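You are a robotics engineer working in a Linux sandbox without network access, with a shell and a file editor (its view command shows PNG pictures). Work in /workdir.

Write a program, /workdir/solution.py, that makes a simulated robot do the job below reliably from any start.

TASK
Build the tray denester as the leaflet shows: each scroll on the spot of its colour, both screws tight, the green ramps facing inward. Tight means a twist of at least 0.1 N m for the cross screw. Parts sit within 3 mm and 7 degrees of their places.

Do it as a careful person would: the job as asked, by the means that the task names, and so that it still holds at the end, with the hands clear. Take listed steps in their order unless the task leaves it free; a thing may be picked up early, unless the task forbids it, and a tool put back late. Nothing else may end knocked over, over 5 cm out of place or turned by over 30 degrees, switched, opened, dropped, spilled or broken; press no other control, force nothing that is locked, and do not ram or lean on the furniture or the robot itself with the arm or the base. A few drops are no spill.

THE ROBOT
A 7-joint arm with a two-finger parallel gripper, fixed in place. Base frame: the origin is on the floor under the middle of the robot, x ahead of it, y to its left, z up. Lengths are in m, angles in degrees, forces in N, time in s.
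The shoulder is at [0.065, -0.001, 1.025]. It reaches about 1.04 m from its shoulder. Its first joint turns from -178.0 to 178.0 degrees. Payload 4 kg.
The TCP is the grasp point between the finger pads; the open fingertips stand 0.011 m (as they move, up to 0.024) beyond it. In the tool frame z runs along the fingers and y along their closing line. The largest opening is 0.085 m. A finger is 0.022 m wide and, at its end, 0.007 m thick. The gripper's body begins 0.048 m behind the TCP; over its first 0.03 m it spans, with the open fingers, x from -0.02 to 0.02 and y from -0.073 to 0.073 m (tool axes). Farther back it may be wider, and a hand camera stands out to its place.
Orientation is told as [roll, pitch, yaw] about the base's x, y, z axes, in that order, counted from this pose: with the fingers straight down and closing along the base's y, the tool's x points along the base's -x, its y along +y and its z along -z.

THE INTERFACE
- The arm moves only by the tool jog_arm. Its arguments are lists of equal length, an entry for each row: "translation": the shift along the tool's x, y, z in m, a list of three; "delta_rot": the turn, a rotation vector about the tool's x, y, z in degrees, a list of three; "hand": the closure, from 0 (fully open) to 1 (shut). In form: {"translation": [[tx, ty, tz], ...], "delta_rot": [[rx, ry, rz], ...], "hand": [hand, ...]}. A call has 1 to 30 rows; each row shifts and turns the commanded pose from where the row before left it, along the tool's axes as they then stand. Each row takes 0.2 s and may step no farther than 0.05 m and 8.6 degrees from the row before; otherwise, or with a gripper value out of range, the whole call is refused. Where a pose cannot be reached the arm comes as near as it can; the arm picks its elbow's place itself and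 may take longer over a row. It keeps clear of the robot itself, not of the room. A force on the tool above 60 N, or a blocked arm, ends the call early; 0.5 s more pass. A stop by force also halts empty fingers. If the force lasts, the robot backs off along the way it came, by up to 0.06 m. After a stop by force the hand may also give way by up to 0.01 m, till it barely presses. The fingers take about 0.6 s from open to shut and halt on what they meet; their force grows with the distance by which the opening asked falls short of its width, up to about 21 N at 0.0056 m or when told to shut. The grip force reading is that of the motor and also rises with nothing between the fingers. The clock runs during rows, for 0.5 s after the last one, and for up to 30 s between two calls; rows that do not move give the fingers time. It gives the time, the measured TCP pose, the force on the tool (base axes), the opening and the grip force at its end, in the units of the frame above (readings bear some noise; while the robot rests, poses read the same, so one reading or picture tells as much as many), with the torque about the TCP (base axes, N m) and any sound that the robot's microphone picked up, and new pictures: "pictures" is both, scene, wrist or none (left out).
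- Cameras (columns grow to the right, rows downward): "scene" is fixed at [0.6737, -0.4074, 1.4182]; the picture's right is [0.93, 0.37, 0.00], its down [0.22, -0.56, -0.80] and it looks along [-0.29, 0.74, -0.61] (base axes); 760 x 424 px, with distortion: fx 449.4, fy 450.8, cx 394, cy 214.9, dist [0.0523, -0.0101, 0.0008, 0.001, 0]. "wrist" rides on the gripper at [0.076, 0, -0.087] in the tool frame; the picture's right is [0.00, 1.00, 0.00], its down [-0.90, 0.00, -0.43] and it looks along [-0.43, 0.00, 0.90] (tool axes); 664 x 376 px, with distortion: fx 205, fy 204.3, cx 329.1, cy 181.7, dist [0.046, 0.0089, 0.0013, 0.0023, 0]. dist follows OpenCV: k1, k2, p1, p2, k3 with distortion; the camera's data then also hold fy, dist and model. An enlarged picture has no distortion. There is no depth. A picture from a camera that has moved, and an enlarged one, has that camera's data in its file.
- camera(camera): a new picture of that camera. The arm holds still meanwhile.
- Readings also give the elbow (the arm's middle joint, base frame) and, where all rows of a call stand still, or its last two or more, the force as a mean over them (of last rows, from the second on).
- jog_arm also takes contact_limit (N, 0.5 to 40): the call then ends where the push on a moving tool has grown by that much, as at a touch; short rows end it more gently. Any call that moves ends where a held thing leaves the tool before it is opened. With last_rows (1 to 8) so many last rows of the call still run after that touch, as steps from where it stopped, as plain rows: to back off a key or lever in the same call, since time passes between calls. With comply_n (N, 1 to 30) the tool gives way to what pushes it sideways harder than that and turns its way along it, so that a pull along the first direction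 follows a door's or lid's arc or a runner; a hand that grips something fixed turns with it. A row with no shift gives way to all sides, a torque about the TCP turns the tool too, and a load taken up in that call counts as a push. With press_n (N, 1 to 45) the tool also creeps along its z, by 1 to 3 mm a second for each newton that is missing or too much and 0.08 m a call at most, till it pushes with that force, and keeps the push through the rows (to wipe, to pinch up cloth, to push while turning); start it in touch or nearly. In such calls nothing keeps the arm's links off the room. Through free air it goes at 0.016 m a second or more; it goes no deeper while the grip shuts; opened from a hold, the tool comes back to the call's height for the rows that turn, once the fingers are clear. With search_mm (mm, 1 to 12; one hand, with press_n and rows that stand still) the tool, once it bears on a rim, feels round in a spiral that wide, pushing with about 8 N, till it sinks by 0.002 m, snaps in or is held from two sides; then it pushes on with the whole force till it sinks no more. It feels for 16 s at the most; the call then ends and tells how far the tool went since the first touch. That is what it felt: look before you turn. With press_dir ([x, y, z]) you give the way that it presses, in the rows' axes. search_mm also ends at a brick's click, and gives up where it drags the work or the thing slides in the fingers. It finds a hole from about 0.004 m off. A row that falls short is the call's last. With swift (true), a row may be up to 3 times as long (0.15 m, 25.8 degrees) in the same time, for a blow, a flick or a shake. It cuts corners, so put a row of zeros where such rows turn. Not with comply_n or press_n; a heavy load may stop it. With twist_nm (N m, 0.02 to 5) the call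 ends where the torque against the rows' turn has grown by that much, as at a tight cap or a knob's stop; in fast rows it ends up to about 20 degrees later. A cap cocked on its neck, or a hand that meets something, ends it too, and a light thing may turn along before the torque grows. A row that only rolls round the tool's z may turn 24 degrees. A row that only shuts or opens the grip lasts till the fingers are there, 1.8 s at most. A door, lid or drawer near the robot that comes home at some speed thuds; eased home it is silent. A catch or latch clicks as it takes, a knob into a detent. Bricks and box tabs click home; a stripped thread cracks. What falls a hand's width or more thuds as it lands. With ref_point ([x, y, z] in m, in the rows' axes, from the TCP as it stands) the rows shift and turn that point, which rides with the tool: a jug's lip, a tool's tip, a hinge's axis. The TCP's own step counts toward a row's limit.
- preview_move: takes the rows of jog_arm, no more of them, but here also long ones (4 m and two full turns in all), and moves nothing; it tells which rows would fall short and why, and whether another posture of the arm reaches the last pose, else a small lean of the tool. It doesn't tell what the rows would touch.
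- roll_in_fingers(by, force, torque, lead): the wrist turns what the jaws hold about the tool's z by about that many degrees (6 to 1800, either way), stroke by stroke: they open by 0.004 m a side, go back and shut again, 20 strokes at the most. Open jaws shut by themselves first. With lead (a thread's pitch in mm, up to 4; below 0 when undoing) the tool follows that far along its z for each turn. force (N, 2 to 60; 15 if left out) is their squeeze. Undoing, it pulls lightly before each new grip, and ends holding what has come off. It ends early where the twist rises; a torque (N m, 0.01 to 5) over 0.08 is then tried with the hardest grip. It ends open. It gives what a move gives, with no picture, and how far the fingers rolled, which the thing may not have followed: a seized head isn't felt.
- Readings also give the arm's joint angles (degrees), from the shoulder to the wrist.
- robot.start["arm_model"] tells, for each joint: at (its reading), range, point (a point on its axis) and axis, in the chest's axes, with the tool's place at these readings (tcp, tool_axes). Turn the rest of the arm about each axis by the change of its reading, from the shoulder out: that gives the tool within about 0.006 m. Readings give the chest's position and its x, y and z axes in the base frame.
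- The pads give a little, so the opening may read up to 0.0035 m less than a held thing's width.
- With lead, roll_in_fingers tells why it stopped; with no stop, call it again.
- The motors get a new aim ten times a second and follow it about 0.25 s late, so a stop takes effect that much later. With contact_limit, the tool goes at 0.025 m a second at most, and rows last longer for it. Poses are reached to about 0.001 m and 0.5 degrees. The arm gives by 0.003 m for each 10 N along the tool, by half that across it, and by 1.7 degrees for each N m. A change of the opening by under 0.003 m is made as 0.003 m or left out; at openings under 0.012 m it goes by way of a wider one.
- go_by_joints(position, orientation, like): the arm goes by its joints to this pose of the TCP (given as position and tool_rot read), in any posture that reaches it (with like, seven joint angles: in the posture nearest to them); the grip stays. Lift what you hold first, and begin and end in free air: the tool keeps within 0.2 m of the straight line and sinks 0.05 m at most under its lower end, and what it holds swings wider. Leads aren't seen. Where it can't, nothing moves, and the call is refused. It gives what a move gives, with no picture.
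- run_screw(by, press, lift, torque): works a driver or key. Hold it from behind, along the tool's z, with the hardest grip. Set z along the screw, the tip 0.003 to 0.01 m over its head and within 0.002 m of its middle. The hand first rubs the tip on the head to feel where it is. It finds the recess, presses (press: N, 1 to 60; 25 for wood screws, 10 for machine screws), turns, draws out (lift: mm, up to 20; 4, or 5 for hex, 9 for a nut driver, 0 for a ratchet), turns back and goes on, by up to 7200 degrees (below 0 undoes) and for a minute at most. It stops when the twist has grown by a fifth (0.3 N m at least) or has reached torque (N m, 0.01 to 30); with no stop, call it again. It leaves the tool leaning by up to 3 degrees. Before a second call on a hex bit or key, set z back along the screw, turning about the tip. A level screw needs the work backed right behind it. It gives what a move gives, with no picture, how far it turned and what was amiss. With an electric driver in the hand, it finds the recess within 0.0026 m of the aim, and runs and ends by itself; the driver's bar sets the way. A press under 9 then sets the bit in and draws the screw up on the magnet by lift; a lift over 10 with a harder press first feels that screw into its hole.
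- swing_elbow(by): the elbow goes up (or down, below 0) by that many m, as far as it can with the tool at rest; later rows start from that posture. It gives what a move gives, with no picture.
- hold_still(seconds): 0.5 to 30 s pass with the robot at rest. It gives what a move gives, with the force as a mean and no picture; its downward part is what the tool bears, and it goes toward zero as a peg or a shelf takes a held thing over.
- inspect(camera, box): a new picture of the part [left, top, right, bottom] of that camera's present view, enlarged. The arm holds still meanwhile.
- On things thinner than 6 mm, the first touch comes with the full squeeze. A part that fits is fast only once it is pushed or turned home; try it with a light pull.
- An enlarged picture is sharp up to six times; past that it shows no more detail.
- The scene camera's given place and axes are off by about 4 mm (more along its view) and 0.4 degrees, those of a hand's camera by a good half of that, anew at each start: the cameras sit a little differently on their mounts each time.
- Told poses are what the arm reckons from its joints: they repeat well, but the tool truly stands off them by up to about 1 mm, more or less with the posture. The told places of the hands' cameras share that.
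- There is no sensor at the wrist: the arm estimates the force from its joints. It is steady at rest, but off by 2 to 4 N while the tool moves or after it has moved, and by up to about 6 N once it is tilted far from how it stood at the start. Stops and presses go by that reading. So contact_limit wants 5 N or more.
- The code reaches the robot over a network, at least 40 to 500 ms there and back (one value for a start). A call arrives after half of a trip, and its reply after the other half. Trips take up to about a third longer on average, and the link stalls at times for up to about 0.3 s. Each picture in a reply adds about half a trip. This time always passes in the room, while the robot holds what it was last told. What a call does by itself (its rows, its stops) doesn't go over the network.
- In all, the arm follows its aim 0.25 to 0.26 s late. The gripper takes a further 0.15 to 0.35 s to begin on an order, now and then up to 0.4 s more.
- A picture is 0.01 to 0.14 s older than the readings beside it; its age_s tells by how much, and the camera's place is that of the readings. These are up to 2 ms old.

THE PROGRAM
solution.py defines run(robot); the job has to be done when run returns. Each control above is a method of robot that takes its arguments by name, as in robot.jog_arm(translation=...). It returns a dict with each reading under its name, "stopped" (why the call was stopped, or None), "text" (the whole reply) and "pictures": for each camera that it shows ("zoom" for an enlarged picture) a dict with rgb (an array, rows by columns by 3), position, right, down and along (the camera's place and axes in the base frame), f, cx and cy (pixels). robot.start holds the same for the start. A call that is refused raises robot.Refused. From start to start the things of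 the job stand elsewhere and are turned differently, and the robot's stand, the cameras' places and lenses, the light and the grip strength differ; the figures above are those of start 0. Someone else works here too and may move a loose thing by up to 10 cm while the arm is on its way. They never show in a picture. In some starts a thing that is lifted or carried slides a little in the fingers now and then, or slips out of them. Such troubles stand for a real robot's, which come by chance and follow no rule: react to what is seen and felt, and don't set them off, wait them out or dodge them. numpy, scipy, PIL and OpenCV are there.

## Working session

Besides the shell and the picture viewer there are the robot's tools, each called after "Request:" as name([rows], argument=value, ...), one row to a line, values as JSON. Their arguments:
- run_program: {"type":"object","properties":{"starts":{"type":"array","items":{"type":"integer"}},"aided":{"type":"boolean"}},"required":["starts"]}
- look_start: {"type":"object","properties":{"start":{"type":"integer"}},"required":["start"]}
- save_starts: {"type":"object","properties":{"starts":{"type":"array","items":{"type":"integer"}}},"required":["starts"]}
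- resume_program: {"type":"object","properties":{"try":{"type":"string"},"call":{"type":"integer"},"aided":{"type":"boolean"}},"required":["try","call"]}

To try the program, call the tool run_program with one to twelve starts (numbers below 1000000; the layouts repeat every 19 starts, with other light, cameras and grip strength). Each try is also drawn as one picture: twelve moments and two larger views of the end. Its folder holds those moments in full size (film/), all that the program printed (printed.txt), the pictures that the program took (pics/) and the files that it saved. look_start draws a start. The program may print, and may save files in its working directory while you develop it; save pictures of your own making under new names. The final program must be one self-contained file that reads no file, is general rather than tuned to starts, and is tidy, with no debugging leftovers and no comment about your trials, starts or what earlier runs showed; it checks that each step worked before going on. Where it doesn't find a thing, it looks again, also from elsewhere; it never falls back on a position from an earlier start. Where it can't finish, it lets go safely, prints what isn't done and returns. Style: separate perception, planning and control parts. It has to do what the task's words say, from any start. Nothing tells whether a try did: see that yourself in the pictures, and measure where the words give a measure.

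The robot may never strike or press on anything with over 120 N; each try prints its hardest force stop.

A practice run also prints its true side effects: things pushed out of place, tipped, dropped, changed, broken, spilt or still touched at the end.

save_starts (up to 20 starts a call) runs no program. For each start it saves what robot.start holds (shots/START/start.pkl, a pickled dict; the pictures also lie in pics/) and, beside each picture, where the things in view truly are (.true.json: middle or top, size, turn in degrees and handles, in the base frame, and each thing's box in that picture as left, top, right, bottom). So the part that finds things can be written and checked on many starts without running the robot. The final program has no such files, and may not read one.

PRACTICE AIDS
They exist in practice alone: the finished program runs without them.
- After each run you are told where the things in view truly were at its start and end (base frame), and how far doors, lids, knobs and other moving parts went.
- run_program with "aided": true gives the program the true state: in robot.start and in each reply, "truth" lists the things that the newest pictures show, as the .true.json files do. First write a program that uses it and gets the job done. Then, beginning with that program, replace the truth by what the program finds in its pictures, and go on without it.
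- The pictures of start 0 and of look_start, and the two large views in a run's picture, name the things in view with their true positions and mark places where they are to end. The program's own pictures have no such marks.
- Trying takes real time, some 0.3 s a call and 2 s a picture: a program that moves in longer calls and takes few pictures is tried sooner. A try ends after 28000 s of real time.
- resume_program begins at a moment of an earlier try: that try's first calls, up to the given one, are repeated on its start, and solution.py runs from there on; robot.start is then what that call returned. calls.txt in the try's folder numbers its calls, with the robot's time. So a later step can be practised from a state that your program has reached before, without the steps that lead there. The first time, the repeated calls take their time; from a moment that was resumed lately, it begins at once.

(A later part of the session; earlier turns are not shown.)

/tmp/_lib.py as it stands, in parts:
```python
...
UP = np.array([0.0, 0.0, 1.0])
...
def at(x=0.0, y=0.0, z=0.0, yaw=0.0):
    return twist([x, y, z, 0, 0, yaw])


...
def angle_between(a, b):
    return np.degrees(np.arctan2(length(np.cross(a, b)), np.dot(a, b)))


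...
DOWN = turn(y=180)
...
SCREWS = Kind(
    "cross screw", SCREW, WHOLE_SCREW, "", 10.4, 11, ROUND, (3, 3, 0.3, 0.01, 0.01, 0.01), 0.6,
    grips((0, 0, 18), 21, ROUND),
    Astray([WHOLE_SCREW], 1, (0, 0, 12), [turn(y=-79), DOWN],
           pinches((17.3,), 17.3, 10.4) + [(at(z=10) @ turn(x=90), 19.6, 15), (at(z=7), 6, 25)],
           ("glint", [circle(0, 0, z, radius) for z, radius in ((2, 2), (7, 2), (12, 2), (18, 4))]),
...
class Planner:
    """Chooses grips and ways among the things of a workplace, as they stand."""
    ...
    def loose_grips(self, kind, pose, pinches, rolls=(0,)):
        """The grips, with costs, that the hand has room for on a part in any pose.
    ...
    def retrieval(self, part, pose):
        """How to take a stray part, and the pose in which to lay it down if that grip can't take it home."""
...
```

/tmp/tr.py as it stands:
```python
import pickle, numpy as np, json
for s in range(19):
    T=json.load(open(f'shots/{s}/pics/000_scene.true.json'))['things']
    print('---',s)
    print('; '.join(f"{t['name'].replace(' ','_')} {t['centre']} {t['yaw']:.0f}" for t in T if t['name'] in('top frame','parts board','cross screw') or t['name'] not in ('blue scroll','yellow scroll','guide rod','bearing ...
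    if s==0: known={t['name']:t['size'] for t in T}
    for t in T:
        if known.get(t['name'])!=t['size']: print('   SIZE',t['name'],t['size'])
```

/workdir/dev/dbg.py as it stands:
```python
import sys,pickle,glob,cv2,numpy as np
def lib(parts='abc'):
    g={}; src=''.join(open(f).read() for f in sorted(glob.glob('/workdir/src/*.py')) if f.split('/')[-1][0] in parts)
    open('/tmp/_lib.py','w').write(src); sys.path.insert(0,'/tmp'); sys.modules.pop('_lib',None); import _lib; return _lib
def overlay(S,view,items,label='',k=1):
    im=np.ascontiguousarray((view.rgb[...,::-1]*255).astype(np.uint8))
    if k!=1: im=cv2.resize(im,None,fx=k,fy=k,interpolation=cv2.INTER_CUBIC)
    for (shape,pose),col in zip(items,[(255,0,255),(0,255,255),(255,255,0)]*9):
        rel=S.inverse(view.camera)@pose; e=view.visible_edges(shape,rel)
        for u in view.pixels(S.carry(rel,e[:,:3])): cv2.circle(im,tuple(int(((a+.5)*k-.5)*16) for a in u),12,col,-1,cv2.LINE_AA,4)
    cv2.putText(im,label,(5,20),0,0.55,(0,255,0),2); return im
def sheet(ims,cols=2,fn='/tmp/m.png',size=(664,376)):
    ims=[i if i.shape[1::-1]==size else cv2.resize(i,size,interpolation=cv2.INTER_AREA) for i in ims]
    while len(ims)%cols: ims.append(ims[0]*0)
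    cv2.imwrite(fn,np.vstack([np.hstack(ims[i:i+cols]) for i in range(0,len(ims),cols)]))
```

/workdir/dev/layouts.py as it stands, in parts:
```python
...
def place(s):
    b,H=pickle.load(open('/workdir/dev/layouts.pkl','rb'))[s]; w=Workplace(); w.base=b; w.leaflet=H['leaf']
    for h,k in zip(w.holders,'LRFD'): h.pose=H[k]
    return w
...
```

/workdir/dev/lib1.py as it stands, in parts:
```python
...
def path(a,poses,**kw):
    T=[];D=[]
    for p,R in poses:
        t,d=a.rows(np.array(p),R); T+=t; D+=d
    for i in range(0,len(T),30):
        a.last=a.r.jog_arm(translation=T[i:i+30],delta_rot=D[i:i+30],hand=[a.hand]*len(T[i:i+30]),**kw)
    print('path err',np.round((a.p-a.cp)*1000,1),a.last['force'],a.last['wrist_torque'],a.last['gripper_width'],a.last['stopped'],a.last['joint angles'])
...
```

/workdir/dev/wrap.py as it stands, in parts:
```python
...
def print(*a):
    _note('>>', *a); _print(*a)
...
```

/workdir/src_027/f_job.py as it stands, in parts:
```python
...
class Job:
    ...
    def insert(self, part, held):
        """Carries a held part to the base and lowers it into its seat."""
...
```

```bash
cd /workdir && cat src/b_kit.py
```

```text
# ======================================================================================
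# The kit and the hand: shapes, places and grips
# ======================================================================================

CORNERS = list(product((-1, 1), (-1, 1)))
DOWN = turn(y=180)
BENCH_HEIGHT = 740.0
FINGERTIP = 24.0

# The base's frame lies in the middle of its plate's top, x along the bench, y away from the robot.
PLATE_HEIGHT = 30.0
POST = np.array([0.0, -64.0, 35.0])
BAR_TOP = 45.0
SLOT_WALL = 67.5
BASE = Shape(marks=[circle(40 * i, 67.3 * j, 0.1, 19.4, 3) for i, j in CORNERS]
             + [circle(80.2 * i, 54.1 * j, 24.6, 10.8) for i, j in CORNERS]
             + [rectangle(40 * i, 64 * j, 11.5, 4.75, 4.75, 3) for i, j in CORNERS]
             + [circle(0, 64 * j, POST[2], 7.5) for j in (-1, 1)]
             + [rectangle(80 * i, 0, 15, 5.5, 14.3, 3) for i in (-1, 1)]
             + [rectangle(0, 0, 0, 67.3, 47, 6)],
             bulk=[solid for i in (-1, 1) for solid in (
                 box(107.5, 22.5, -30, 0, 5, y=69.5 * i), box(20, 47, -30, 0, 5, x=87.5 * i),
                 box(12, 21.5, 0, 15, 4, x=80 * i), peg(0, 64 * i, 7.5, 0, POST[2]))]
             + [solid for i, j in CORNERS for solid in (
                 peg(80 * i, 54 * j, 11, 0, 24.6), box(4.8, 4.8, 0, 11.5, 5, 40 * i, 64 * j),
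                 box(11, 11, -30, -24, 6, 118 * i, 72 * j))],
             hollow=box(110, 95, -33, -5))
BASE_PATTERN = [("blue" if i == j else "yellow", PLATE_HEIGHT, [(40 * i, 67 * j, 16, 16, 1)]) for i, j in CORNERS]

# Every other frame lies in the middle of the thing's underside; the driver's lies at its tip
# and the leaflet's in the middle of its foot.
LEAFLET_SLOPE = np.array([0.0, 145.0, 260.0])  # from the middle of its foot to the middle of its top
LEAFLET = Shape(bulk=[box(222, 9, 0, 32.5 * step, 15, y=18 * step - 17) for step in range(1, 9)])
LEAFLET_FACE = np.array([(x, -12, 0) + share * LEAFLET_SLOPE for x in span(220, 20) for share in np.linspace(0, 1, 12)])
BOARD = Shape([box(130, 70, 0, 20, 6)])
FITTED_BOARD = Shape(BOARD.solids, bulk=[box(3.5, 20, 20, 27, 5, x, -34) for x in (-89, -49, 49, 89)]
                     + [peg(x, 35, 5, 20, 34) for x in (-100, -45)] + [box(10, 19, 20, 34, 5, x, 35) for x in (25, 95)])
BOARD_PATTERN = [("tan", 20, [(0, 0, 130, 70, 1), (-145, 0, 10, 70, -0.25), (145, 0, 10, 70, -0.25),
                              (0, -85, 130, 10, -0.25), (0, 85, 130, 10, -0.25)])]
BAR = Shape([box(53.2, 11.1, 0, 9.9)], holes=[(-40, 0, 9, 4.5), (0, 0, 9, 3.25), (40, 0, 9, 4.5)],
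            hollow=box(56, 24, -35, 2))
SCREW = Shape([Lathe([(5.35, 16), (5.35, 18.5), (4.3, 19.8)], [1, 2], 0.8)])
WHOLE_SCREW = Shape([Lathe(SCREW.solids[0].profile, [0, 1, 2], 0.8), Lathe([(2.5, 0), (3, 0.5), (3, 16)], [1], 0.8)])
GUIDE = Shape([Block([(x, y, z) for y in (-19.9, 19.9)
                      for x, z in ((11.9, 14.3), (11.9, 65.8), (3, 65.8), (-11.9, 33.3), (-11.9, 14.3))], 2)])
WHOLE_GUIDE = Shape(GUIDE.solids + [box(5, 13.8, 0, 14.3, 2)])
ROD = Shape([Lathe([(6, 0), (6, 124)], [0, 1], 2.5),
             Lathe([(4, 124), (4, 138.1), (1.55, 140.6)], [1, 2], 1.0)])
WHOLE_ROD = Shape([Lathe([(6, 0), (6, 124)], [0], 5), Lathe([(4, 124), (4, 138.1), (1.55, 140.6)], [1, 2], 0.8)],
                  [circle(0, 0, 124, 6, 0.8)])
FRAME = Shape(marks=[rectangle(0, 0, 9.5, 94, 66), rectangle(0, 0, 9.5, 71.2, 41.5)],
              holes=[(80 * i, 54 * j, 8, 4.3) for i, j in CORNERS],
              bulk=[solid for i in (-1, 1) for solid in (
                  box(94, 12.2, 0, 9.5, 5, y=53.8 * i), box(11.4, 41.5, 0, 9.5, 5, x=82.6 * i))])
FRAME_REST = Shape(bulk=[box(6, 72, 0, 12, 5, x=45 * i) for i in (-1, 1)] + [box(39, 8, 0, 8, 5)])
FRAME_PATTERN = [("red", 21, [(0, -54, 94, 11, 0.25), (0, 54, 94, 11, 0.25), (-82, 0, 11, 42, 0.25),
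                              (82, 0, 11, 42, 0.25), (0, 0, 60, 30, -1)])]
DRIVER = Shape([Lathe([(0.5, 0), (3, 4.5), (3, 102.4)], [1], 1.5),
                Lathe([(5, 102.4), (10.5, 103), (12.9, 107), (13, 112), (11.9, 120), (12.3, 127), (15.2, 143),
                       (15.7, 152), (15.9, 194), (15, 199), (10, 202.7)], [-1], 2.5)],
               [circle(0, 0, 15.3, 3, 1), circle(0, 0, 126.8, 12.3), circle(0, 0, 187.7, 15.9)])
BIT = Shape([Lathe([(3, 4.5), (3, 40)], [], 0.8)],
            [circle(0, 0, 16.5, 3, 0.4)] + [segment((0, 3 * j, 4.4), (0, j, 3), 0.4) for j in (-1, 1)])
DRIVER_PATTERN = [("blue", 18, [(43, 0, 10, 9, 1)]),
                  ("dark", 18, [(0, 0, 26, 11, 1), (0, 30, 26, 6, -0.3), (0, -30, 26, 6, -0.3)]),
                  ("blue", 18, [(-38, 0, 6, 10, 1)])]
DRIVER_GRIP = 156.0
DRIVER_WIDTH = 31.7
DRIVER_LYING = at(DRIVER_GRIP, 0, 6.6) @ turn(y=-86.5)


def scroll_shape(way):
    return Shape([Lathe([(15.5, 0), (15.5, 32.5), (14.1, 34)], [0, 1]),
                  Lathe([(4, 34), (4, 46), (2.5, 47.6)], [1, 2], 1.0),
                  Coil(17.2, 1.25, 3.4, 8.85, 3, way, 17.6)])


def scroll_likeness(way):
    """A scroll as it shows from all sides."""
    return Shape([Lathe([(15.5, 0), (15.5, 32.5), (14.1, 34)], [0, 1], 1.2),
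                  Lathe([(4, 34), (4, 46), (2.5, 47.6)], [1], 1.0, (-1, 0, 1)),
                  Coil(16.1, 2.2, 3.4, 8.85, 3, way)], [rectangle(0, 0, 0, 5, 5, 0.8)])


def rod_likeness(lines):
    return Shape([Lathe([(6, 0), (6, 124)], [], 1 + 0.6 * len(lines), lines),
                  Lathe([(4, 124), (4, 138.1), (1.55, 140.6)], [1], 0.5 * len(lines), lines)],
                 [circle(0, 0, z, 6, 0.9) for z in (0, 124)])


def finger_extent(z, opening):
    """How far a finger reaches along the tool's x and y at a level of the tool's z."""
    knuckle, half = 61 + opening / 7, opening / 2
    return (np.interp(z, [-48, -15, -14], [20, 18, 11]),
            np.interp(z, [-48, -15, 14, 23], [knuckle, half + 27, half + 13, half + 7]))


def finger_gap(points, opening):
    """How far points in the tool's frame are from the fingers and the gripper; inside is below 0."""
    x, y, z = abs(points[..., 0]), abs(points[..., 1]), points[..., 2]
    wide, outer = finger_extent(z, opening)
    return np.max([x - wide, y - outer, np.where(z > -48, opening / 2, -99) - y, z - 23, -78 - z], axis=0)


def hand_gap(points, opening):
    """The same for the whole hand, with its body and its camera."""
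    x, y, z = np.moveaxis(points, -1, 0)
    body = np.maximum(np.hypot(x, y) - 46, z + 70)
    camera = np.max([abs(x - 15) - 80, abs(y) - 32, z + 72], axis=0)
    return np.min([finger_gap(points, opening), body, camera], axis=0)


@cache
def hand_points(opening):
    """Points all over the hand, in the tool's frame."""
    points = list(product(np.linspace(-65, 95, 21), np.linspace(-32, 32, 9), [-72]))
    points += [point for z in range(-70, -360, -12) for point in circle(0, 0, z, 48, 12)[:, :3]]
    for z in (23.5, 19, 14, 7, 0, -7, -15, -25, -36, -48, -60):
        wide, outer = finger_extent(z, opening)
        across = np.linspace(opening / 2, outer, 3 + int(24 - z) // 12)
        points += product(np.linspace(-wide, wide, 7), np.r_[across, -across], [z])
    return np.array(points)


def grips(point, pad, spins, pitches=(0,), cost=0.0):
    """Poses of the hand, with their costs, that have `point` between the pads, `pad` beyond the TCP."""
    return [(at(*point, spin) @ DOWN @ turn(y=pitch) @ at(z=-pad - 0.1 * abs(pitch)), cost + 0.5 * abs(pitch))
            for spin, pitch in product(spins, pitches)]


def pinches(heights, best, width, spins=(0,), x=0.0):
    """Frames with y along a closing line through a part, each with the part's width there and a cost."""
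    return [(at(x, 0, z, spin), width, 0.3 * abs(z - best)) for z, spin in product(heights, spins)]


@dataclass(eq=False)
class Astray:
    """How a sort of part is found and taken when it has left its holder."""
    likenesses: list        # its shape for the search: first the one that is found most easily, last the truest
    cell: float             # the step of the search
    extent: tuple           # its half sizes along those axes whose direction shows
    lies: list              # the attitudes in which it can rest
    pinches: list           # where it can be gripped, the best first
    tint: tuple = None      # what shows on it, a colour or "glint", and lines inside it along which that shows
    faint: float = 0.0      # by how much its edges show less than those of other parts
    lays: list = ()         # the attitudes in which it may be laid down to be gripped anew, the best first
    shallower: float = 6.0  # how much higher than in its holder it may be gripped
    hole: float = 0.0       # the depth of its hole in the holder
    fall: float = 0.0       # how much of that it slides down by itself
    ways: tuple = (0, 180)  # the turns about its z with which it goes back into the holder
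    round: bool = False

    @cached_property
    def attitudes(self):
        """Its lies in all directions and tilted, as finely as the search needs."""
        tilts = sorted((tilt for tilt in product(span(33, 3), repeat=2) if length(tilt) < 34), key=length)
        yaws = twist([(0, 0, 0, 0, 0, yaw) for yaw in range(0, 360, 2)])
        spins = (0, 90, 180, 270) if self.round and self.extent[0] else (0,)
        poses = np.concatenate([turn(*tilt) @ yaws @ lie @ at(yaw=spin)
                                for tilt, lie, spin in product(tilts, self.lies, spins)])
        return poses[thinned((poses[:, :3, :3] * self.extent).reshape(-1, 9), 2.2 * self.cell)]

    def righted(self, pose):
        """The same pose, but with its x upward if it is round and doesn't stand upright."""
        return pose @ at(yaw=bearing(pose[2])) if self.round and pose[2, 2] < 0.7 else pose

    def tilt(self, pose):
        """By how much a pose is tilted from the nearest lie."""
        if self.round:
            return min(abs(angle_between(pose[2, :3], UP) - angle_between(lie[2, :3], UP)) for lie in self.lies)
        return min(angle_between(pose[2, :3], lie[2, :3]) for lie in self.lies)


@dataclass(eq=False)
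class Kind:
    """What all parts of one sort share."""
    name: str
    shape: Shape     # as it shows in its holder and in its seat
    whole: Shape
    colour: str      # "" for bare metal or white
    width: float     # between the pads
    depth: float     # how far it goes into its seat
    spins: tuple     # turns about z with which it fits its seat
    play: tuple      # how far it may sit from its place in its holder
    clarity: float   # the share of its edges that has to show there
    grips: list
    astray: Astray


ROUND = tuple(range(0, 360, 45))
ANY_WAY = tuple(span(180, 15)[:-1])
LYING = turn(y=-90)
SCROLLS = {colour: Kind(
    f"{colour} scroll", scroll_shape(way), scroll_shape(way), colour, 35.3, 12, (0,), (3, 3, 0.5, 0.2, 0.2, 0.3), 0.7,
    grips((0, 0, 20), 8, (35, 145), span(10, 10)) + grips((0, 0, 20), 8, (215, 325), span(10, 10), 10),
    Astray([scroll_likeness(way)], 2, (4, 0, 26), [at(), LYING, turn(y=-150)],
           pinches((23, 28, 16), 23, 35.3) + pinches((23,), 23, 35.3, (45, -45, 90, -90)),
           (colour, [circle(0, 0, z, 13) for z in (3, 17, 31)]), lays=[LYING], shallower=12, ways=ANY_WAY, round=True))
    for colour, way in (("blue", -1), ("yellow", 1))}
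BARS = Kind(
    "bearing bar", BAR, BAR, "", 22, 13, (0, 180), (3, 3, 0.5, 0.2, 0.2, 3), 0.7,
    [grip for x in span(8, 8) for grip in grips((x, 0, 5), 14, (0, 180), span(10, 10), 0.5 * abs(x))],
    Astray([BAR], 2, (53, 11, 0), [at(), turn(x=90)], [(at(x, 0, 5), 22, 0.3 * abs(x)) for x in span(48, 16)]))
SCREWS = Kind(
    "cross screw", SCREW, WHOLE_SCREW, "", 10.4, 11, ROUND, (3, 3, 0.3, 0.01, 0.01, 0.01), 0.6,
    grips((0, 0, 18), 21, ROUND),
    Astray([WHOLE_SCREW], 1, (0, 0, 12), [turn(y=-79), DOWN],
           pinches((17.3,), 17.3, 10.4) + [(at(z=10) @ turn(x=90), 19.6, 15), (at(z=7), 6, 25)],
           ("glint", [circle(0, 0, z, radius) for z, radius in ((2, 2), (7, 2), (12, 2), (18, 4))]),
           faint=0.15, lays=[turn(y=-79)], shallower=1, hole=13, fall=8.5, ways=ANY_WAY, round=True))
GUIDE_LIES = [turn(y=90), turn(x=90), turn(x=-90), turn(y=-115)]
GUIDES = Kind(
    "end guide", GUIDE, WHOLE_GUIDE, "green", 40, 13, (0,), (3, 3, 0.5, 0.5, 0.5, 3), 0.7,
    grips((5, 0, 45), 13, (0,), span(24, 6)) + grips((5, 0, 45), 13, (180,), span(24, 6), 3),
    Astray([WHOLE_GUIDE], 3, (0, 20, 30), [at()] + GUIDE_LIES,
           pinches((38,), 38, 40, x=3) + pinches((28, 20), 28, 23.8, (90,)) + pinches((26, 50), 38, 40, x=4)
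           + [(at(0, y, 26, 90), 23.8, 12) for y in (-13, 13)],
           ("green", [rectangle(x, 0, z, half, 17) for x, z, half in ((0, 17, 9), (0, 32, 9), (7.5, 63, 2))]),
           lays=GUIDE_LIES, shallower=12, hole=12, fall=5.5))
RODS = Kind(
    "guide rod", ROD, WHOLE_ROD, "", 11.9, 25, ROUND, (3, 3, 0.5, 1, 1, 0.01), 0.65,
    grips((0, 0, 107), 12, (90, 270), span(24, 6)),
    Astray([rod_likeness((-1, -0.3, 0, 0.3, 1)), rod_likeness((-1, 1))], 2, (0, 0, 70), [at(), LYING],
           pinches((70, 84, 56, 98, 112, 42, 28), 70, 11.9),
           lays=[LYING], shallower=12, hole=17, fall=7.5, ways=ANY_WAY, round=True))
FRAMES = Kind(
    "top frame", FRAME, FRAME, "red", 23.5, 17, (0, 180), (3, 3, 0.7, 0.2, 0.2, 3), 0.5,
    [grip for side in (-1, 1) for grip in grips((0, 54 * side, 5), 9.5, (0, 180), span(24, 6))
     + grips((82.6 * side, 0, 5), 9.5, (90, 270), span(30, 6), 6)],
    Astray([Shape(FRAME.matter)], 7, (94, 66, 0), [at(), turn(x=60), turn(y=60), turn(42, 42), turn(42, -42)],
           [(at(yaw=yaw) @ at(x, y, 5), 23.5, 0.2 * (abs(x) + y - 54))
            for yaw, y in ((0, 54), (180, 54), (90, 82.6), (270, 82.6)) for x in span(22, 22)],
           ("red", [rectangle(0, 0, 5, 82.6, 54)])))
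DRIVERS = Kind(
    "driver", DRIVER, DRIVER, "", DRIVER_WIDTH, 0, (0,), (3, 3, 0.5, 0.01, 0.2, 3), 0.5, [],
    Astray([DRIVER], 3, (0, 0, 100), [turn(y=-86.5)], pinches((156, 170, 184), 156, DRIVER_WIDTH),
           ways=span(42, 6), round=True))


@dataclass(eq=False)
class Holder:
    """What lies loose on the bench and holds parts. It is found by `shape`, which lies on its spot as `lie`."""
    name: str
    shape: Shape
    pattern: list
    body: Shape
    lie: np.ndarray = field(default_factory=at)
    ways: tuple = (0,)
    pose: np.ndarray = None


@dataclass(eq=False)
class Part:
    """`rest` is its pose on its holder's spot and `seat` its pose on the base."""
    kind: Kind
    holder: Holder
    rest: np.ndarray
    seat: np.ndarray = None
    held: np.ndarray = None       # its pose in the tool's frame, while it is in the hand
    firm: bool = True             # whether that pose is known well
    doubt: float = 0.0            # how much more room than usual it needs when it is carried
    shown: float = 0.0            # the best support that a picture has given to it
    last_near: np.ndarray = None  # the point near which it lies, once it has left its holder
    placed: bool = False
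    misses: list = field(default_factory=list)  # points at which it seemed to lie but couldn't be had

    @property
    def at_rest(self):
        return self.held is None and self.last_near is None and not self.placed


def parts_list():
    """The parts in the leaflet's order."""
    left = Holder("board with the scrolls and rods", BOARD, BOARD_PATTERN, BOARD)
    right = Holder("board with the bars, screws and guides", BOARD, BOARD_PATTERN, FITTED_BOARD)
    frame = Holder("top frame", FRAME, FRAME_PATTERN, FRAME_REST, at(z=12))
    far_first = ((1, 1), (-1, 1), (1, -1), (-1, -1))
    row = (99, 33, -33, -99)
    return ([Part(SCROLLS["blue" if i == j else "yellow"], left, at(x, -35, 20), at(40 * i, 64 * j))
             for x, (i, j) in zip(row, far_first)]
            + [Part(BARS, right, at(-69 * j, -35, 27), at(0, 64 * j, POST[2])) for j in (1, -1)]
            + [Part(SCREWS, right, at(x, 35, 21), at(0, 64 * j, 34)) for x, j in ((-100, 1), (-45, -1))]
            + [Part(GUIDES, right, at(x, 35, 22), at(yaw=yaw) @ at(80, 0, 2)) for x, yaw in ((25, 180), (95, 0))]
            + [Part(RODS, left, at(x, 35, 3), at(80 * i, 54 * j)) for x, (i, j) in zip(row, far_first)]
            + [Part(FRAMES, frame, frame.lie, at(z=124))])


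def driver_part():
    holder = Holder("driver", DRIVER, DRIVER_PATTERN, None, DRIVER_LYING, (0, 180))
    return Part(DRIVERS, holder, DRIVER_LYING, doubt=8.0)
```

```bash
cd /workdir && cat dev/replay.py | head -60; cat dev/plan_test.py | head -80; python dev/tr.py all 040_start121 | tail -70 | cut -c1-220
```

```text
import sys,glob,time,pickle,cv2,numpy as np; sys.path.insert(0,'/workdir/dev')
from dbg import lib,overlay,sheet
S=lib('abcd')
from _lib import *
_L={}
def load(run):
    if run not in _L: _L.clear(); _L[run]=pickle.load(open(f'/workdir/runs/{run}/log.pkl','rb'))
    return _L[run]
def case(run,i):
    """i: index of the first of three pictures"""
    L=load(run); r=L[i+2]['rec']; views=[]
    for e,(cam,tool,op) in zip(L[i:i+3],r['views']):
        p=dict(e['pic']); p['rgb']=cv2.imdecode(p['jpg'],1); v=View(p); v.camera,v.tool,v.opening=cam,tool,op; views.append(v)
    w=Workplace(); w.base,w.leaflet,hp,ps=r['state']
    for h,p in zip(w.holders,hp): h.pose=p
    for p,(rest,placed,near) in zip(w.parts+[w.driver],ps): p.rest,p.placed,p.last_near=rest,placed,near
    part=[p for p in w.parts+[w.driver] if p.kind.name==r['kind'] and p.last_near is not None][0]
    key=r['kind'].split()[-1]; T={}
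    for e in L[i:i+3]:
        for t in e['truth'] or []:
            if key in t['name'] and (key!='scroll' or r['kind'] in t['name']): T[tuple(t['centre'])]=t
    known=[carry(w.pose_of(p),p.kind.whole.middle[None])[0] for p in w.parts if p.kind is part.kind and p is not part and (p.placed or p.at_rest)]
    T=[t for c,t in T.items() if all(length(1000*np.array(c)-k)>12 for k in known)]
    return views,w,part,r,T
def cases(run):
    return [i-2 for i,e in enumerate(load(run)) if 'rec' in e]
def runs(): return sorted(p.split('/')[-1] for p in glob.glob('/workdir/runs/03[0-9]_*'))
def show(run,i,poses,fn='/tmp/m.png'):
    views,w,part,r,T=case(run,i)
    return [overlay(S,v,[(part.kind.astray.likenesses[-1],p) for p in poses],f'{run[-2:]} {i+k}') for k,v in enumerate(views)]
if __name__=='__main__':
    import collections
    for run in runs():
        c=collections.Counter()
        for i in cases(run):
            r=load(run)[i+2]['rec']; c[r['kind'].split()[-1]]+=1
        print(run,dict(c))
import sys,time; sys.path.insert(0,'/workdir/dev')
from layouts import *
for s in map(int,sys.argv[1:]):
    w=place(s); out=[]; t=time.time()
    for p in w.parts:
        if p.kind is GUIDES and p is w.parts[8]:
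            d=w.driver; pl=Planner(w,d); g=pl.driver_grip(w.pose_of(d))
            out.append('DRV '+('NONE' if g is None else 'l%.0f c%.0f s%.0f'%(pl.lack(g.tool,g.opening),pl.burden(g.tool,40,g.opening),slant_of(g.held))))
        pl=Planner(w,p); pose=w.pose_of(p); g=pl.upright_grip(p,pose)
        if g is None: out.append(p.kind.name[:5]+' NONE'); p.placed=True; continue
        lack=min(length((pose@h-g.tool)[:3]) for h,_ in p.kind.grips)
        c=pl.burden(g.tool,HOVER,g.opening); p.held=g.held; pl=Planner(w); seat,c2=pl.seating(p,g.held)
        if lack>0.5 or c>20 or c2>20 or g.opening-g.width<12: out.append('%s l%.0f g%.0f c%.0f/%.0f'%(p.kind.name.split()[-1][:3],lack,g.opening-g.width,c,c2))
        p.held=None; p.placed=True
    print(s,'%.0fs'%(time.time()-t),' | '.join(out),flush=True)
##### 040_start121
== PART 6 cross screw call 179
    !!it has slipped from the fing | p70r90 0.59 [506,374,818] z-0.78 off109 | p73r25 0.41 [502,370,818] z-0.88 off108 | p76r25 0.57 [576,303,774] z0.21 off1 | p79r90 0.26 [608,313,804] z-0.8 off46 | p82r90 0.58 [500,378
```

```bash
cd /workdir && python dev/tr.py all 040_start121 | tr '|' '\n' | cut -c1-200 | tail -150; cat dev/layouts.py | head -40
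```

```text
##### 040_start121
== PART 6 cross screw call 179
    !!it has slipped from the fing 
 p70r90 0.59 [506,374,818] z-0.78 off109 
 p73r25 0.41 [502,370,818] z-0.88 off108 
 p76r25 0.57 [576,303,774] z0.21 off1 
 p79r90 0.26 [608,313,804] z-0.8 off46 
 p82r90 0.58 [500,378,819] z-0.82 off115 
 p85r25 0.40 [504,376,818] z-0.85 off110 
 p88r25 0.23 [514,431,848] z-0.48 off160 
 p91r90 0.44 [669,179,769] z-0.98 off17 
 p94r25 0.27 [674,198,762] z-0.33 off12 
 p97r90 0.60 [503,377,819] z-0.89 off113 
 p100r25 0.42 [498,375,819] z-0.88 off114 
 p103r25 0.42 [364,346,797] z-0.91 off217 
 p106r90 0.54 [492,192,750] z-0.89 off141 
 p109r25 0.47 [495,195,751] z-0.93 off137 
 p112r25 0.43 [594,118,771] z1.0 off55 
 p115r90 0.60 [529,318,796] z-0.32 off53 
 p118r25 0.40 [548,309,799] z0.75 off37 
 p121r25 0.43 [407,285,818] z-0.9 off174 
 PLAN none [112,62,2,-16,-77,-19] 
 drag 
 p126r90 0.60 [568,280,746] z-0.84 off5 
 p129r25 0.59 [567,275,744] z0.2 off1 
 p132r25 0.58 [566,275,744] z0.2 off1 
 p135r90 0.15 [614,307,798] z-0.77 off78 
 p138r90 0.62 [504,372,818] z-0.88 off137 
 p141r25 0.42 [498,375,818] z-0.88 off142 
 p144r25 0.17 [518,432,851] z-0.77 off196 
 p147r90 0.47 [669,177,767] z-0.97 off16 
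 p150r25 0.26 [672,197,761] z-0.92 off11 
 p153r90 0.63 [413,283,820] z-0.94 off171 
 p156r25 0.42 [411,280,818] z-0.89 off172 
 p159r25 0.38 [498,375,819] z-0.88 off142 
 p162r90 0.55 [496,195,750] z-0.84 off107 
 p165r25 0.48 [495,195,751] z-0.92 off107 
 p168r25 0.43 [594,118,771] z1.0 off55 
 p171r90 0.64 [414,284,818] z-0.83 off169 
 p17
import sys,json,pickle,os,glob; sys.path.insert(0,'/workdir/dev')
from dbg import lib
S=lib('abcd')
from _lib import *
def make():
    out={}
    for s in range(19):
        st=pickle.load(open(f'/workdir/shots/{s}/start.pkl','rb')); v=View(st['pictures']['scene'])
        T=[t for f in glob.glob(f'/workdir/shots/{s}/pics/*.true.json') for t in json.load(open(f))['things']]
        b=spot(v,BASE_PATTERN,at(60,0,740),900,range(0,180,2),4)[0][0]
        if b[:3,1]@(b[:3,3]-SHOULDER)<0: b=b@at(yaw=180)
        b=at(*b[:2,3],770,round(yaw_of(b)/45)*45)
        def P(t): 
            y=t['yaw']; y=yaw_of(b)+(y-yaw_of(b)+90)%180-90
            return at(t['centre'][0]*1000,t['centre'][1]*1000,740,y)
        H={}
        for t in T:
            if t['name']=='parts board': H['L' if t['size'][2]<0.03 else 'R']=P(t)
            if t['name']=='top frame': H['F']=P(t)
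            if 'driver' in t['name']: H['D']=P(t)
        for key,name,y in(('R','bearing bar',35),('R','end guide',-35),('L','guide rod',-35),('L','scroll',35)):
            c={tuple(t['centre']):t for t in T if name in t['name']}
            if key not in H and len(c)==(2 if key=='R' else 4):
                p=P(list(c.values())[0]); p[:2,3]=np.mean(list(c),0)[:2]*1000; H[key]=p@at(x=-60*(name=='end guide'),y=y)
        print(s,untwist(b).round()[[0,1,5]],{k:untwist(inverse(b)@p).round()[[0,1,5]].tolist() for k,p in sorted(H.items())})
        for k,d in(('L',at(-300,-48,-30)),('R',at(300,-48,-30)),('F',at(-290,130,-30)),('D',at(350,20,-30,-10))): H.setdefault(k,b@d)
        H['leaf']=find_leaflet([v],raised(b,-30)); print('   leaf',untwist(inverse(b)@H['leaf']).round()[[0,1,5]]); out[s]=(b,H)
    pickle.dump(out,open('/workdir/dev/layouts.pkl','wb'))
def place(s):
    b,H=pickle.load(open('/workdir/dev/layouts.pkl','rb'))[s]; w=Workplace(); w.base=b; w.leaflet=H['leaf']
    for h,k in zip(w.holders,'LRFD'): h.pose=H[k]
    return w
if __name__=='__main__': make()
```

```bash
cd /workdir && cat > /tmp/hd.py <<'EOF'
import sys,time; sys.path.insert(0,'/workdir/dev')
from layouts import *
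for s in (7,0,3):
    w=place(s)
    for p in w.parts[:6]: p.placed=True
    part=w.parts[6]; 
    for x,y in ((128,27),(148,48),(160,-20),(150,110),(0,-130),(60,130),(-150,40)):
        pose=w.base@at(x,y,-30+19.8)@DOWN
        part.last_near=pose[:3,3]
        t=time.time(); pl=Planner(w,part)
        grips=pl.loose_grips(SCREWS,pose,SCREWS.astray.pinches)
        leans=sorted({round(angle_between(g.tool[:3,2],-UP)) for c,g in grips}); widths={g.width for c,g in grips}
        g,laid=pl.retrieval(part,pose)
        print(s,x,y,len(grips),leans,widths,'->',None if g is None else ('home' if laid is None else 'lay'),'%.0fs'%(time.time()-t),flush=True)
EOF
python /tmp/hd.py
```

```text
7 128 27 126 [0, 9, 18, 27, 36, 45, 54, 63] {6} -> None 2s
7 148 48 168 [0, 9, 18, 27, 36, 45, 54] {6} -> None 2s
7 160 -20 166 [0, 9, 18, 27, 36, 45, 54] {6} -> None 2s
7 150 110 118 [0, 9, 18, 27] {6} -> None 1s
7 0 -130 0 [] set() -> None 1s
7 60 130 66 [9, 18, 27, 36, 45] {6} -> None 1s
7 -150 40 152 [0, 9, 18, 27, 36, 45] {6} -> None 1s
0 128 27 116 [0, 9, 18, 27, 36, 45] {6} -> lay 2s
0 148 48 116 [0, 9, 18, 27] {6} -> None 1s
0 160 -20 18 [0, 9, 18, 36] {6} -> None 0s
0 150 110 34 [9, 18, 27] {6} -> None 1s
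0 0 -130 0 [] set() -> None 2s
0 60 130 0 [] set() -> None 1s
0 -150 40 142 [0, 9, 18, 27, 36] {6} -> None 1s
3 128 27 126 [0, 9, 18, 27, 36, 45, 54, 63] {6} -> None 2s
3 148 48 166 [0, 9, 18, 27, 36, 45, 54] {6} -> None 2s
3 160 -20 18 [0, 9, 18, 36] {6} -> None 0s
3 150 110 0 [] set() -> None 1s
3 0 -130 0 [] set() -> None 1s
3 60 130 0 [] set() -> None 1s
3 -150 40 152 [0, 9, 18, 27, 36, 45] {6} -> None 1s
```

```bash
cd /workdir && cat dev/drv.py | head -50; python dev/drv.py 040 | cut -c1-260; cat dev/tr.py | head -60
```

```text
import sys,re,glob,numpy as np
for f in sorted(sum([glob.glob(f'/workdir/runs/{r}*/log.txt') for r in sys.argv[1:]],[])):
    out=[]; tz=[]
    for l in open(f):
        if l.startswith('   Tz'): tz.append(float(l.split()[1]))
        elif 'twist_at' not in l:
            if len(tz)>4: out.append('[%d: %.2f = %.2f - %.2f]'%(len(tz)-3,np.mean(tz[-5:-3])-np.mean(tz[-3:]),np.mean(tz[-5:-3]),np.mean(tz[-3:])))
            tz=[]
            if 'feel<gauge' in l: out.append('G')
            elif 'feel<drive' in l: out.append('s')
            elif 'SOUND' in l: out.append('SOUND '+l.split('SOUND')[1][:40])
    print(f.split('/')[-2],' '.join(out))
040_start113 G s s s G s s s [6: 0.62 = 0.49 - -0.13] G s s s G s s s [6: 0.70 = 0.64 - -0.06]
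040_start114 G s s s G s s s G s [6: 0.73 = 0.60 - -0.13] G s s s G s s [6: 0.74 = 0.61 - -0.13]
040_start115 G s s s G s s [6: 0.35 = 0.44 - 0.09] G s s s G s s s G s [6: 0.23 = 0.33 - 0.10] s [4: 0.46 = 0.56 - 0.11]
040_start116 G s s s G s s s [4: 0.55 = 0.62 - 0.07] G s s s G s s [6: 0.65 = 0.69 - 0.04]
040_start117 G s s s G s s s G s [3: 0.44 = 0.51 - 0.07] G s s s G s s [6: 0.42 = 0.62 - 0.20]
040_start118 G s s s G s s s [5: 0.54 = 0.65 - 0.11] G s s s G s s s [6: 0.45 = 0.41 - -0.04]
040_start119 G s s s G s s s [5: 0.41 = 0.36 - -0.05] G s s s G s s [6: 0.45 = 0.44 - -0.01]
040_start120 G s s s G s s s [5: 0.61 = 0.49 - -0.12] G s s s G s s s [3: 0.34 = 0.24 - -0.10]
040_start121 
040_start122 G s s s G s s s G s [4: 0.46 = 0.47 - 0.01] G s s s G s s s [6: 0.39 = 0.39 - 0.00]
040_start123 G s s s G s s s [5: 0.54 = 0.62 - 0.09] G s s s G s [6: -0.11 = -0.06 - 0.05] s s [6: 0.48 = 0.42 - -0.07]
040_start124 G s s s G s s s [6: 0.52 = 0.59 - 0.07] G s s s G s s [6: 0.41 = 0.43 - 0.02]
import sys,re
for run in sys.argv[2:]:
    print('#####',run); L=open(f'/workdir/runs/{run}/log.txt').read().split('\n'); blocks=[]
    for l in L:
        if l.startswith('=='): blocks.append([l])
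        elif blocks: blocks[-1].append(l)
    for b in blocks:
        if sys.argv[1]!='all' and sys.argv[1] not in b[0]: continue
        ev=[l for l in b if re.match(r'\s+(DROP|REC|PLAN)|>>',l)]
        if not ev: continue
        print(b[0]); out=[]
        for l in b[1:]:
            if re.match(r'\s+REC',l):
                m=re.match(r'\s+REC .*? pic (\d+) (r\d+) ?(.*)',l); f=m[3].split(' ; ')[0]
                f=re.sub(r' ax\[.*?, .*?, (.*?)\]',r' z\1',f).replace(', ',',')
                out.append(f'p{m[1]}{m[2]} {f}')
            elif re.match(r'\s+(DROP|PLAN)',l): out.append(re.sub(r'(blue|yellow|cross|bearing|end|guide|top) \w+ |base-rel ','',l.strip()).replace(', ',','))
            elif l.startswith('>>'): out.append('!!'+l.split(': ')[1][:28] if ': ' in l else l)
            elif 'feel<lower_into' in l: out.append('in')
            elif 'feel<drag' in l: out.append('drag')
            elif 'feel<set_down' in l: out.append('set')
        print('   ',' | '.join(out)[:1500])
```

```bash
cd /workdir && grep -n "def fit_held" -A40 src/c_perception.py; cat src/e_control.py
```

```text
258:def fit_held(view, kind, guess, play):
259-    """The pose of a part that was at `guess` between the pads and may have slid down there, and the support for it."""
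260-    def weighed(pose, support):
261-        if kind.colour:
262-            inside = carry(pose, np.vstack(kind.astray.tint[1])[:, :3])[None]
263-            seen = view.inside(view.project(inside))
264-            support *= min(1.0, 0.15 + view.sample(view.mask(kind.colour), inside)[seen].sum() / max(seen.sum(), 1))
265-        return pose, support
266-
267-    pads = view.tool @ at(z=14)
268-    pose, support = weighed(*fit(view, kind.whole, guess, play, frame=pads))
269-    if support < 0.85:
270-        pads = pads @ turn(y=np.degrees(np.arctan2(-pads[2, 0], -pads[2, 2])))
271-        search, needed = (span(1, 1), [0], span(6, 1), [0], span(9, 1), [0]), support + 0.12
272-        for pitch, far in product((0, -18, 18), (3, 15, 27)):
273-            slid = pads @ turn(y=pitch) @ at(z=far) @ inverse(pads) @ guess
274-            other, other_support = weighed(*fit(view, kind.whole, slid, (0.3, 0.7, 2, 0.7, 3, 0.7), search, pads))
275-            if other_support > needed + 0.003 * abs(pitch):
276-                pose, support, needed = other, other_support, other_support
277-    return pose, support
278-
279-
280-def spot(view, pattern, around, radius, yaws, cell=3.0):
281-    """The likeliest places of a colour pattern on the level of the pose `around`, with scores.
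282-
283-    A pattern lists (colour, height, patches); a patch is (x, y, half length, half width, weight).
284-    """
285-    extent = max(np.hypot(abs(x) + a, abs(y) + b) for *_, patches in pattern for x, y, a, b, _ in patches)
286-    near = np.arange(-np.ceil(extent / cell), np.ceil(extent / cell) + 1) * cell
287-    wide = np.arange(-np.ceil((radius + extent) / cell), np.ceil((radius + extent) / cell) + 1) * cell
288-    ground = np.stack(np.meshgrid(wide, wide, [0.0]), -1)[:, :, 0] + around[:3, 3]
289-    layers = [view.sample(view.mask(colour), ground + height * UP) for colour, height, _ in pattern]
290-    grid = np.stack(np.meshgrid(near, near, [0.0]), -1)[:, :, 0]
291-    best, best_yaw = np.zeros(ground.shape[:2]), np.zeros(ground.shape[:2])
292-    for yaw in yaws:
293-        local, score = carry(at(yaw=-yaw), grid), 1.0
294-        for layer, (_, _, patches) in zip(layers, pattern):
295-            kernel = 0.0
296-            for x, y, a, b, weight in patches:
297-                cover = np.clip((np.array([a, b]) - abs(local[..., :2] - (x, y))) / cell + 0.5, 0, 1).prod(-1)
298-                kernel = kernel + weight * cover / cover.sum()
# ======================================================================================
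# Control
# ======================================================================================

class Arm:
    """Moves the arm and the fingers. Rows count from the commanded pose, which `aim` keeps track of."""

    def __init__(self, robot):
        self.robot, self.reading = robot, robot.start
        self.aim = self.pose
        self.closure = 0.0
        self.load = None  # the width of what the fingers should be holding

    @property
    def pose(self):
        axes = Rotation.from_euler("xyz", self.reading["tool_rot"], degrees=True).as_matrix()
        return rigid(axes, 1000 * np.array(self.reading["position"])) @ DOWN

    @property
    def opening(self):
        return 1000 * self.reading["gripper_width"]

    @property
    def roll(self):
        return self.reading["joint angles"][6]

    @property
    def contorted(self):
        """Whether the wrist has flipped over or the elbow has sunk aside."""
        _, _, elbow, _, swivel, bend, _ = self.reading["joint angles"]
        return bend < 0 or abs(swivel) > 120 or abs(elbow) > 80

    def call(self, name, aim, loaded=False, **arguments):
        """Runs a control that should leave the tool at `aim`; tells why it stopped, if it did.

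        Unless the arm gives under a load, what it misses by is put down to the commanded pose.
        """
        try:
            self.reading = getattr(self.robot, name)(**arguments)
        except self.robot.Refused as refusal:
            raise Trouble(f"the robot refused a move: {refusal}") from None
        stopped, off = self.reading["stopped"], untwist(inverse(aim) @ self.pose)
        astray = differ(aim, self.pose, (1.5, 1.5, 3, 0.7, 0.7, 0.7))
        self.aim = aim @ twist(off * (1 if stopped else 0 if loaded else 1 if astray else 0.2))
        if self.load and ("left the tool" in (stopped or "") or abs(self.opening - self.load) > min(4, self.load / 4)):
            self.load = None
            raise Trouble("it has slipped from the fingers")
        return stopped

    def picture(self, camera, frame=None):
        if frame is None:
            return self.robot.camera(camera=camera)["pictures"][camera]
        return self.robot.inspect(camera=camera, box=frame)["pictures"]["zoom"]

    def follow(self, poses, **options):
        """Goes through poses, a row for each; tells why it stopped, if it did."""
        rows = np.array([untwist(inverse(a) @ b) for a, b in zip([self.aim] + poses, poses)])
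        for batch in np.array_split(np.arange(len(rows)), -(-len(rows) // 30)):
            stopped = self.call("jog_arm", poses[batch[-1]], translation=(rows[batch, :3] / 1000).tolist(),
                                delta_rot=rows[batch, 3:].tolist(), hand=[self.closure] * len(batch), **options)
            if stopped:
                return stopped
        return None

    def go(self, poses, **options):
        """Goes through poses in free air."""
        stopped = self.follow(poses, **options)
        if stopped:
            raise Trouble(f"a move was cut short: {stopped}")

    def move(self, goal, step=20.0):
        self.go(route(self.aim, goal, step))

    def swing(self, goal):
        """A straight move that turns the way round that the last joint can go."""
        self.go(route(self.aim, goal, 30, self.roll))

    def settle(self, goal, step=20.0):
        """A straight move that has to end at its goal, and that notes how far the arm sags there."""
        for _ in range(3):
            self.move(goal, step)
            self.aim[2, 3] = self.pose[2, 3]
            if length(self.reading["force"]) > 14:
                raise Trouble("something is in the way")
            if length(self.pose[:2, 3] - goal[:2, 3]) < 1.2 and abs(self.pose[2, 3] - goal[2, 3]) < 3:
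                return
        if length(self.pose[:3, 3] - goal[:3, 3]) > 3:
            raise Trouble("the arm doesn't get there")

    def rise(self, height, step=6.0):
        self.move(within_reach(raised(self.aim, height)), step)

    def feel(self, goal, limit):
        """A slow move straight down that ends at a touch; tells how far above its goal the hand stays."""
        stopped = self.follow(route(self.aim, goal, 3.0), loaded=True, contact_limit=limit)
        short = self.pose[2, 3] - goal[2, 3]
        self.aim = raised(goal, short if stopped else 0)
        return short

    def lift_elbow(self):
        if abs(self.reading["joint angles"][2]) > 35:
            self.call("swing_elbow", self.aim, by=0.4)

    def straighten(self):
        """Takes the empty hand up and in, and there brings the arm back to its usual posture."""
        home, joints = home_posture(self.aim)
        self.rise(max(CLEAR_HEIGHT + 30 - self.aim[2, 3], 0), 20)
        self.move(rigid(self.aim[:3, :3], home[:3, 3]), 30)
        angles = Rotation.from_matrix((home @ DOWN)[:3, :3]).as_euler("xyz", degrees=True)
        self.call("go_by_joints", home, position=(home[:3, 3] / 1000).tolist(), orientation=angles.tolist(),
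                  like=joints)

    def open_to(self, width):
        self.closure, self.load = float(np.clip(1 - width / 85, 0, 1)), None
        self.follow([self.aim])

    def close_on(self, width):
        """Shuts the fingers; tells whether they hold something of this width."""
        self.open_to(0)
        if abs(self.opening - width) < 3:
            self.load = self.opening
        return self.load is not None

    def roll_in(self, angle):
        """Turns a held screw in with the fingers, which end open."""
        self.load = None
        self.call("roll_in_fingers", self.aim, by=angle, lead=1)

    def pause(self):
        self.call("hold_still", self.aim, loaded=True, seconds=0.5)

    def twist_at(self, pose):
        """Goes to a pose near by, and gives the twist (N m) with which the work resists a clockwise turn there."""
        self.follow([pose], loaded=True)
        self.pause()
        return self.reading["wrist_torque"][2]
```

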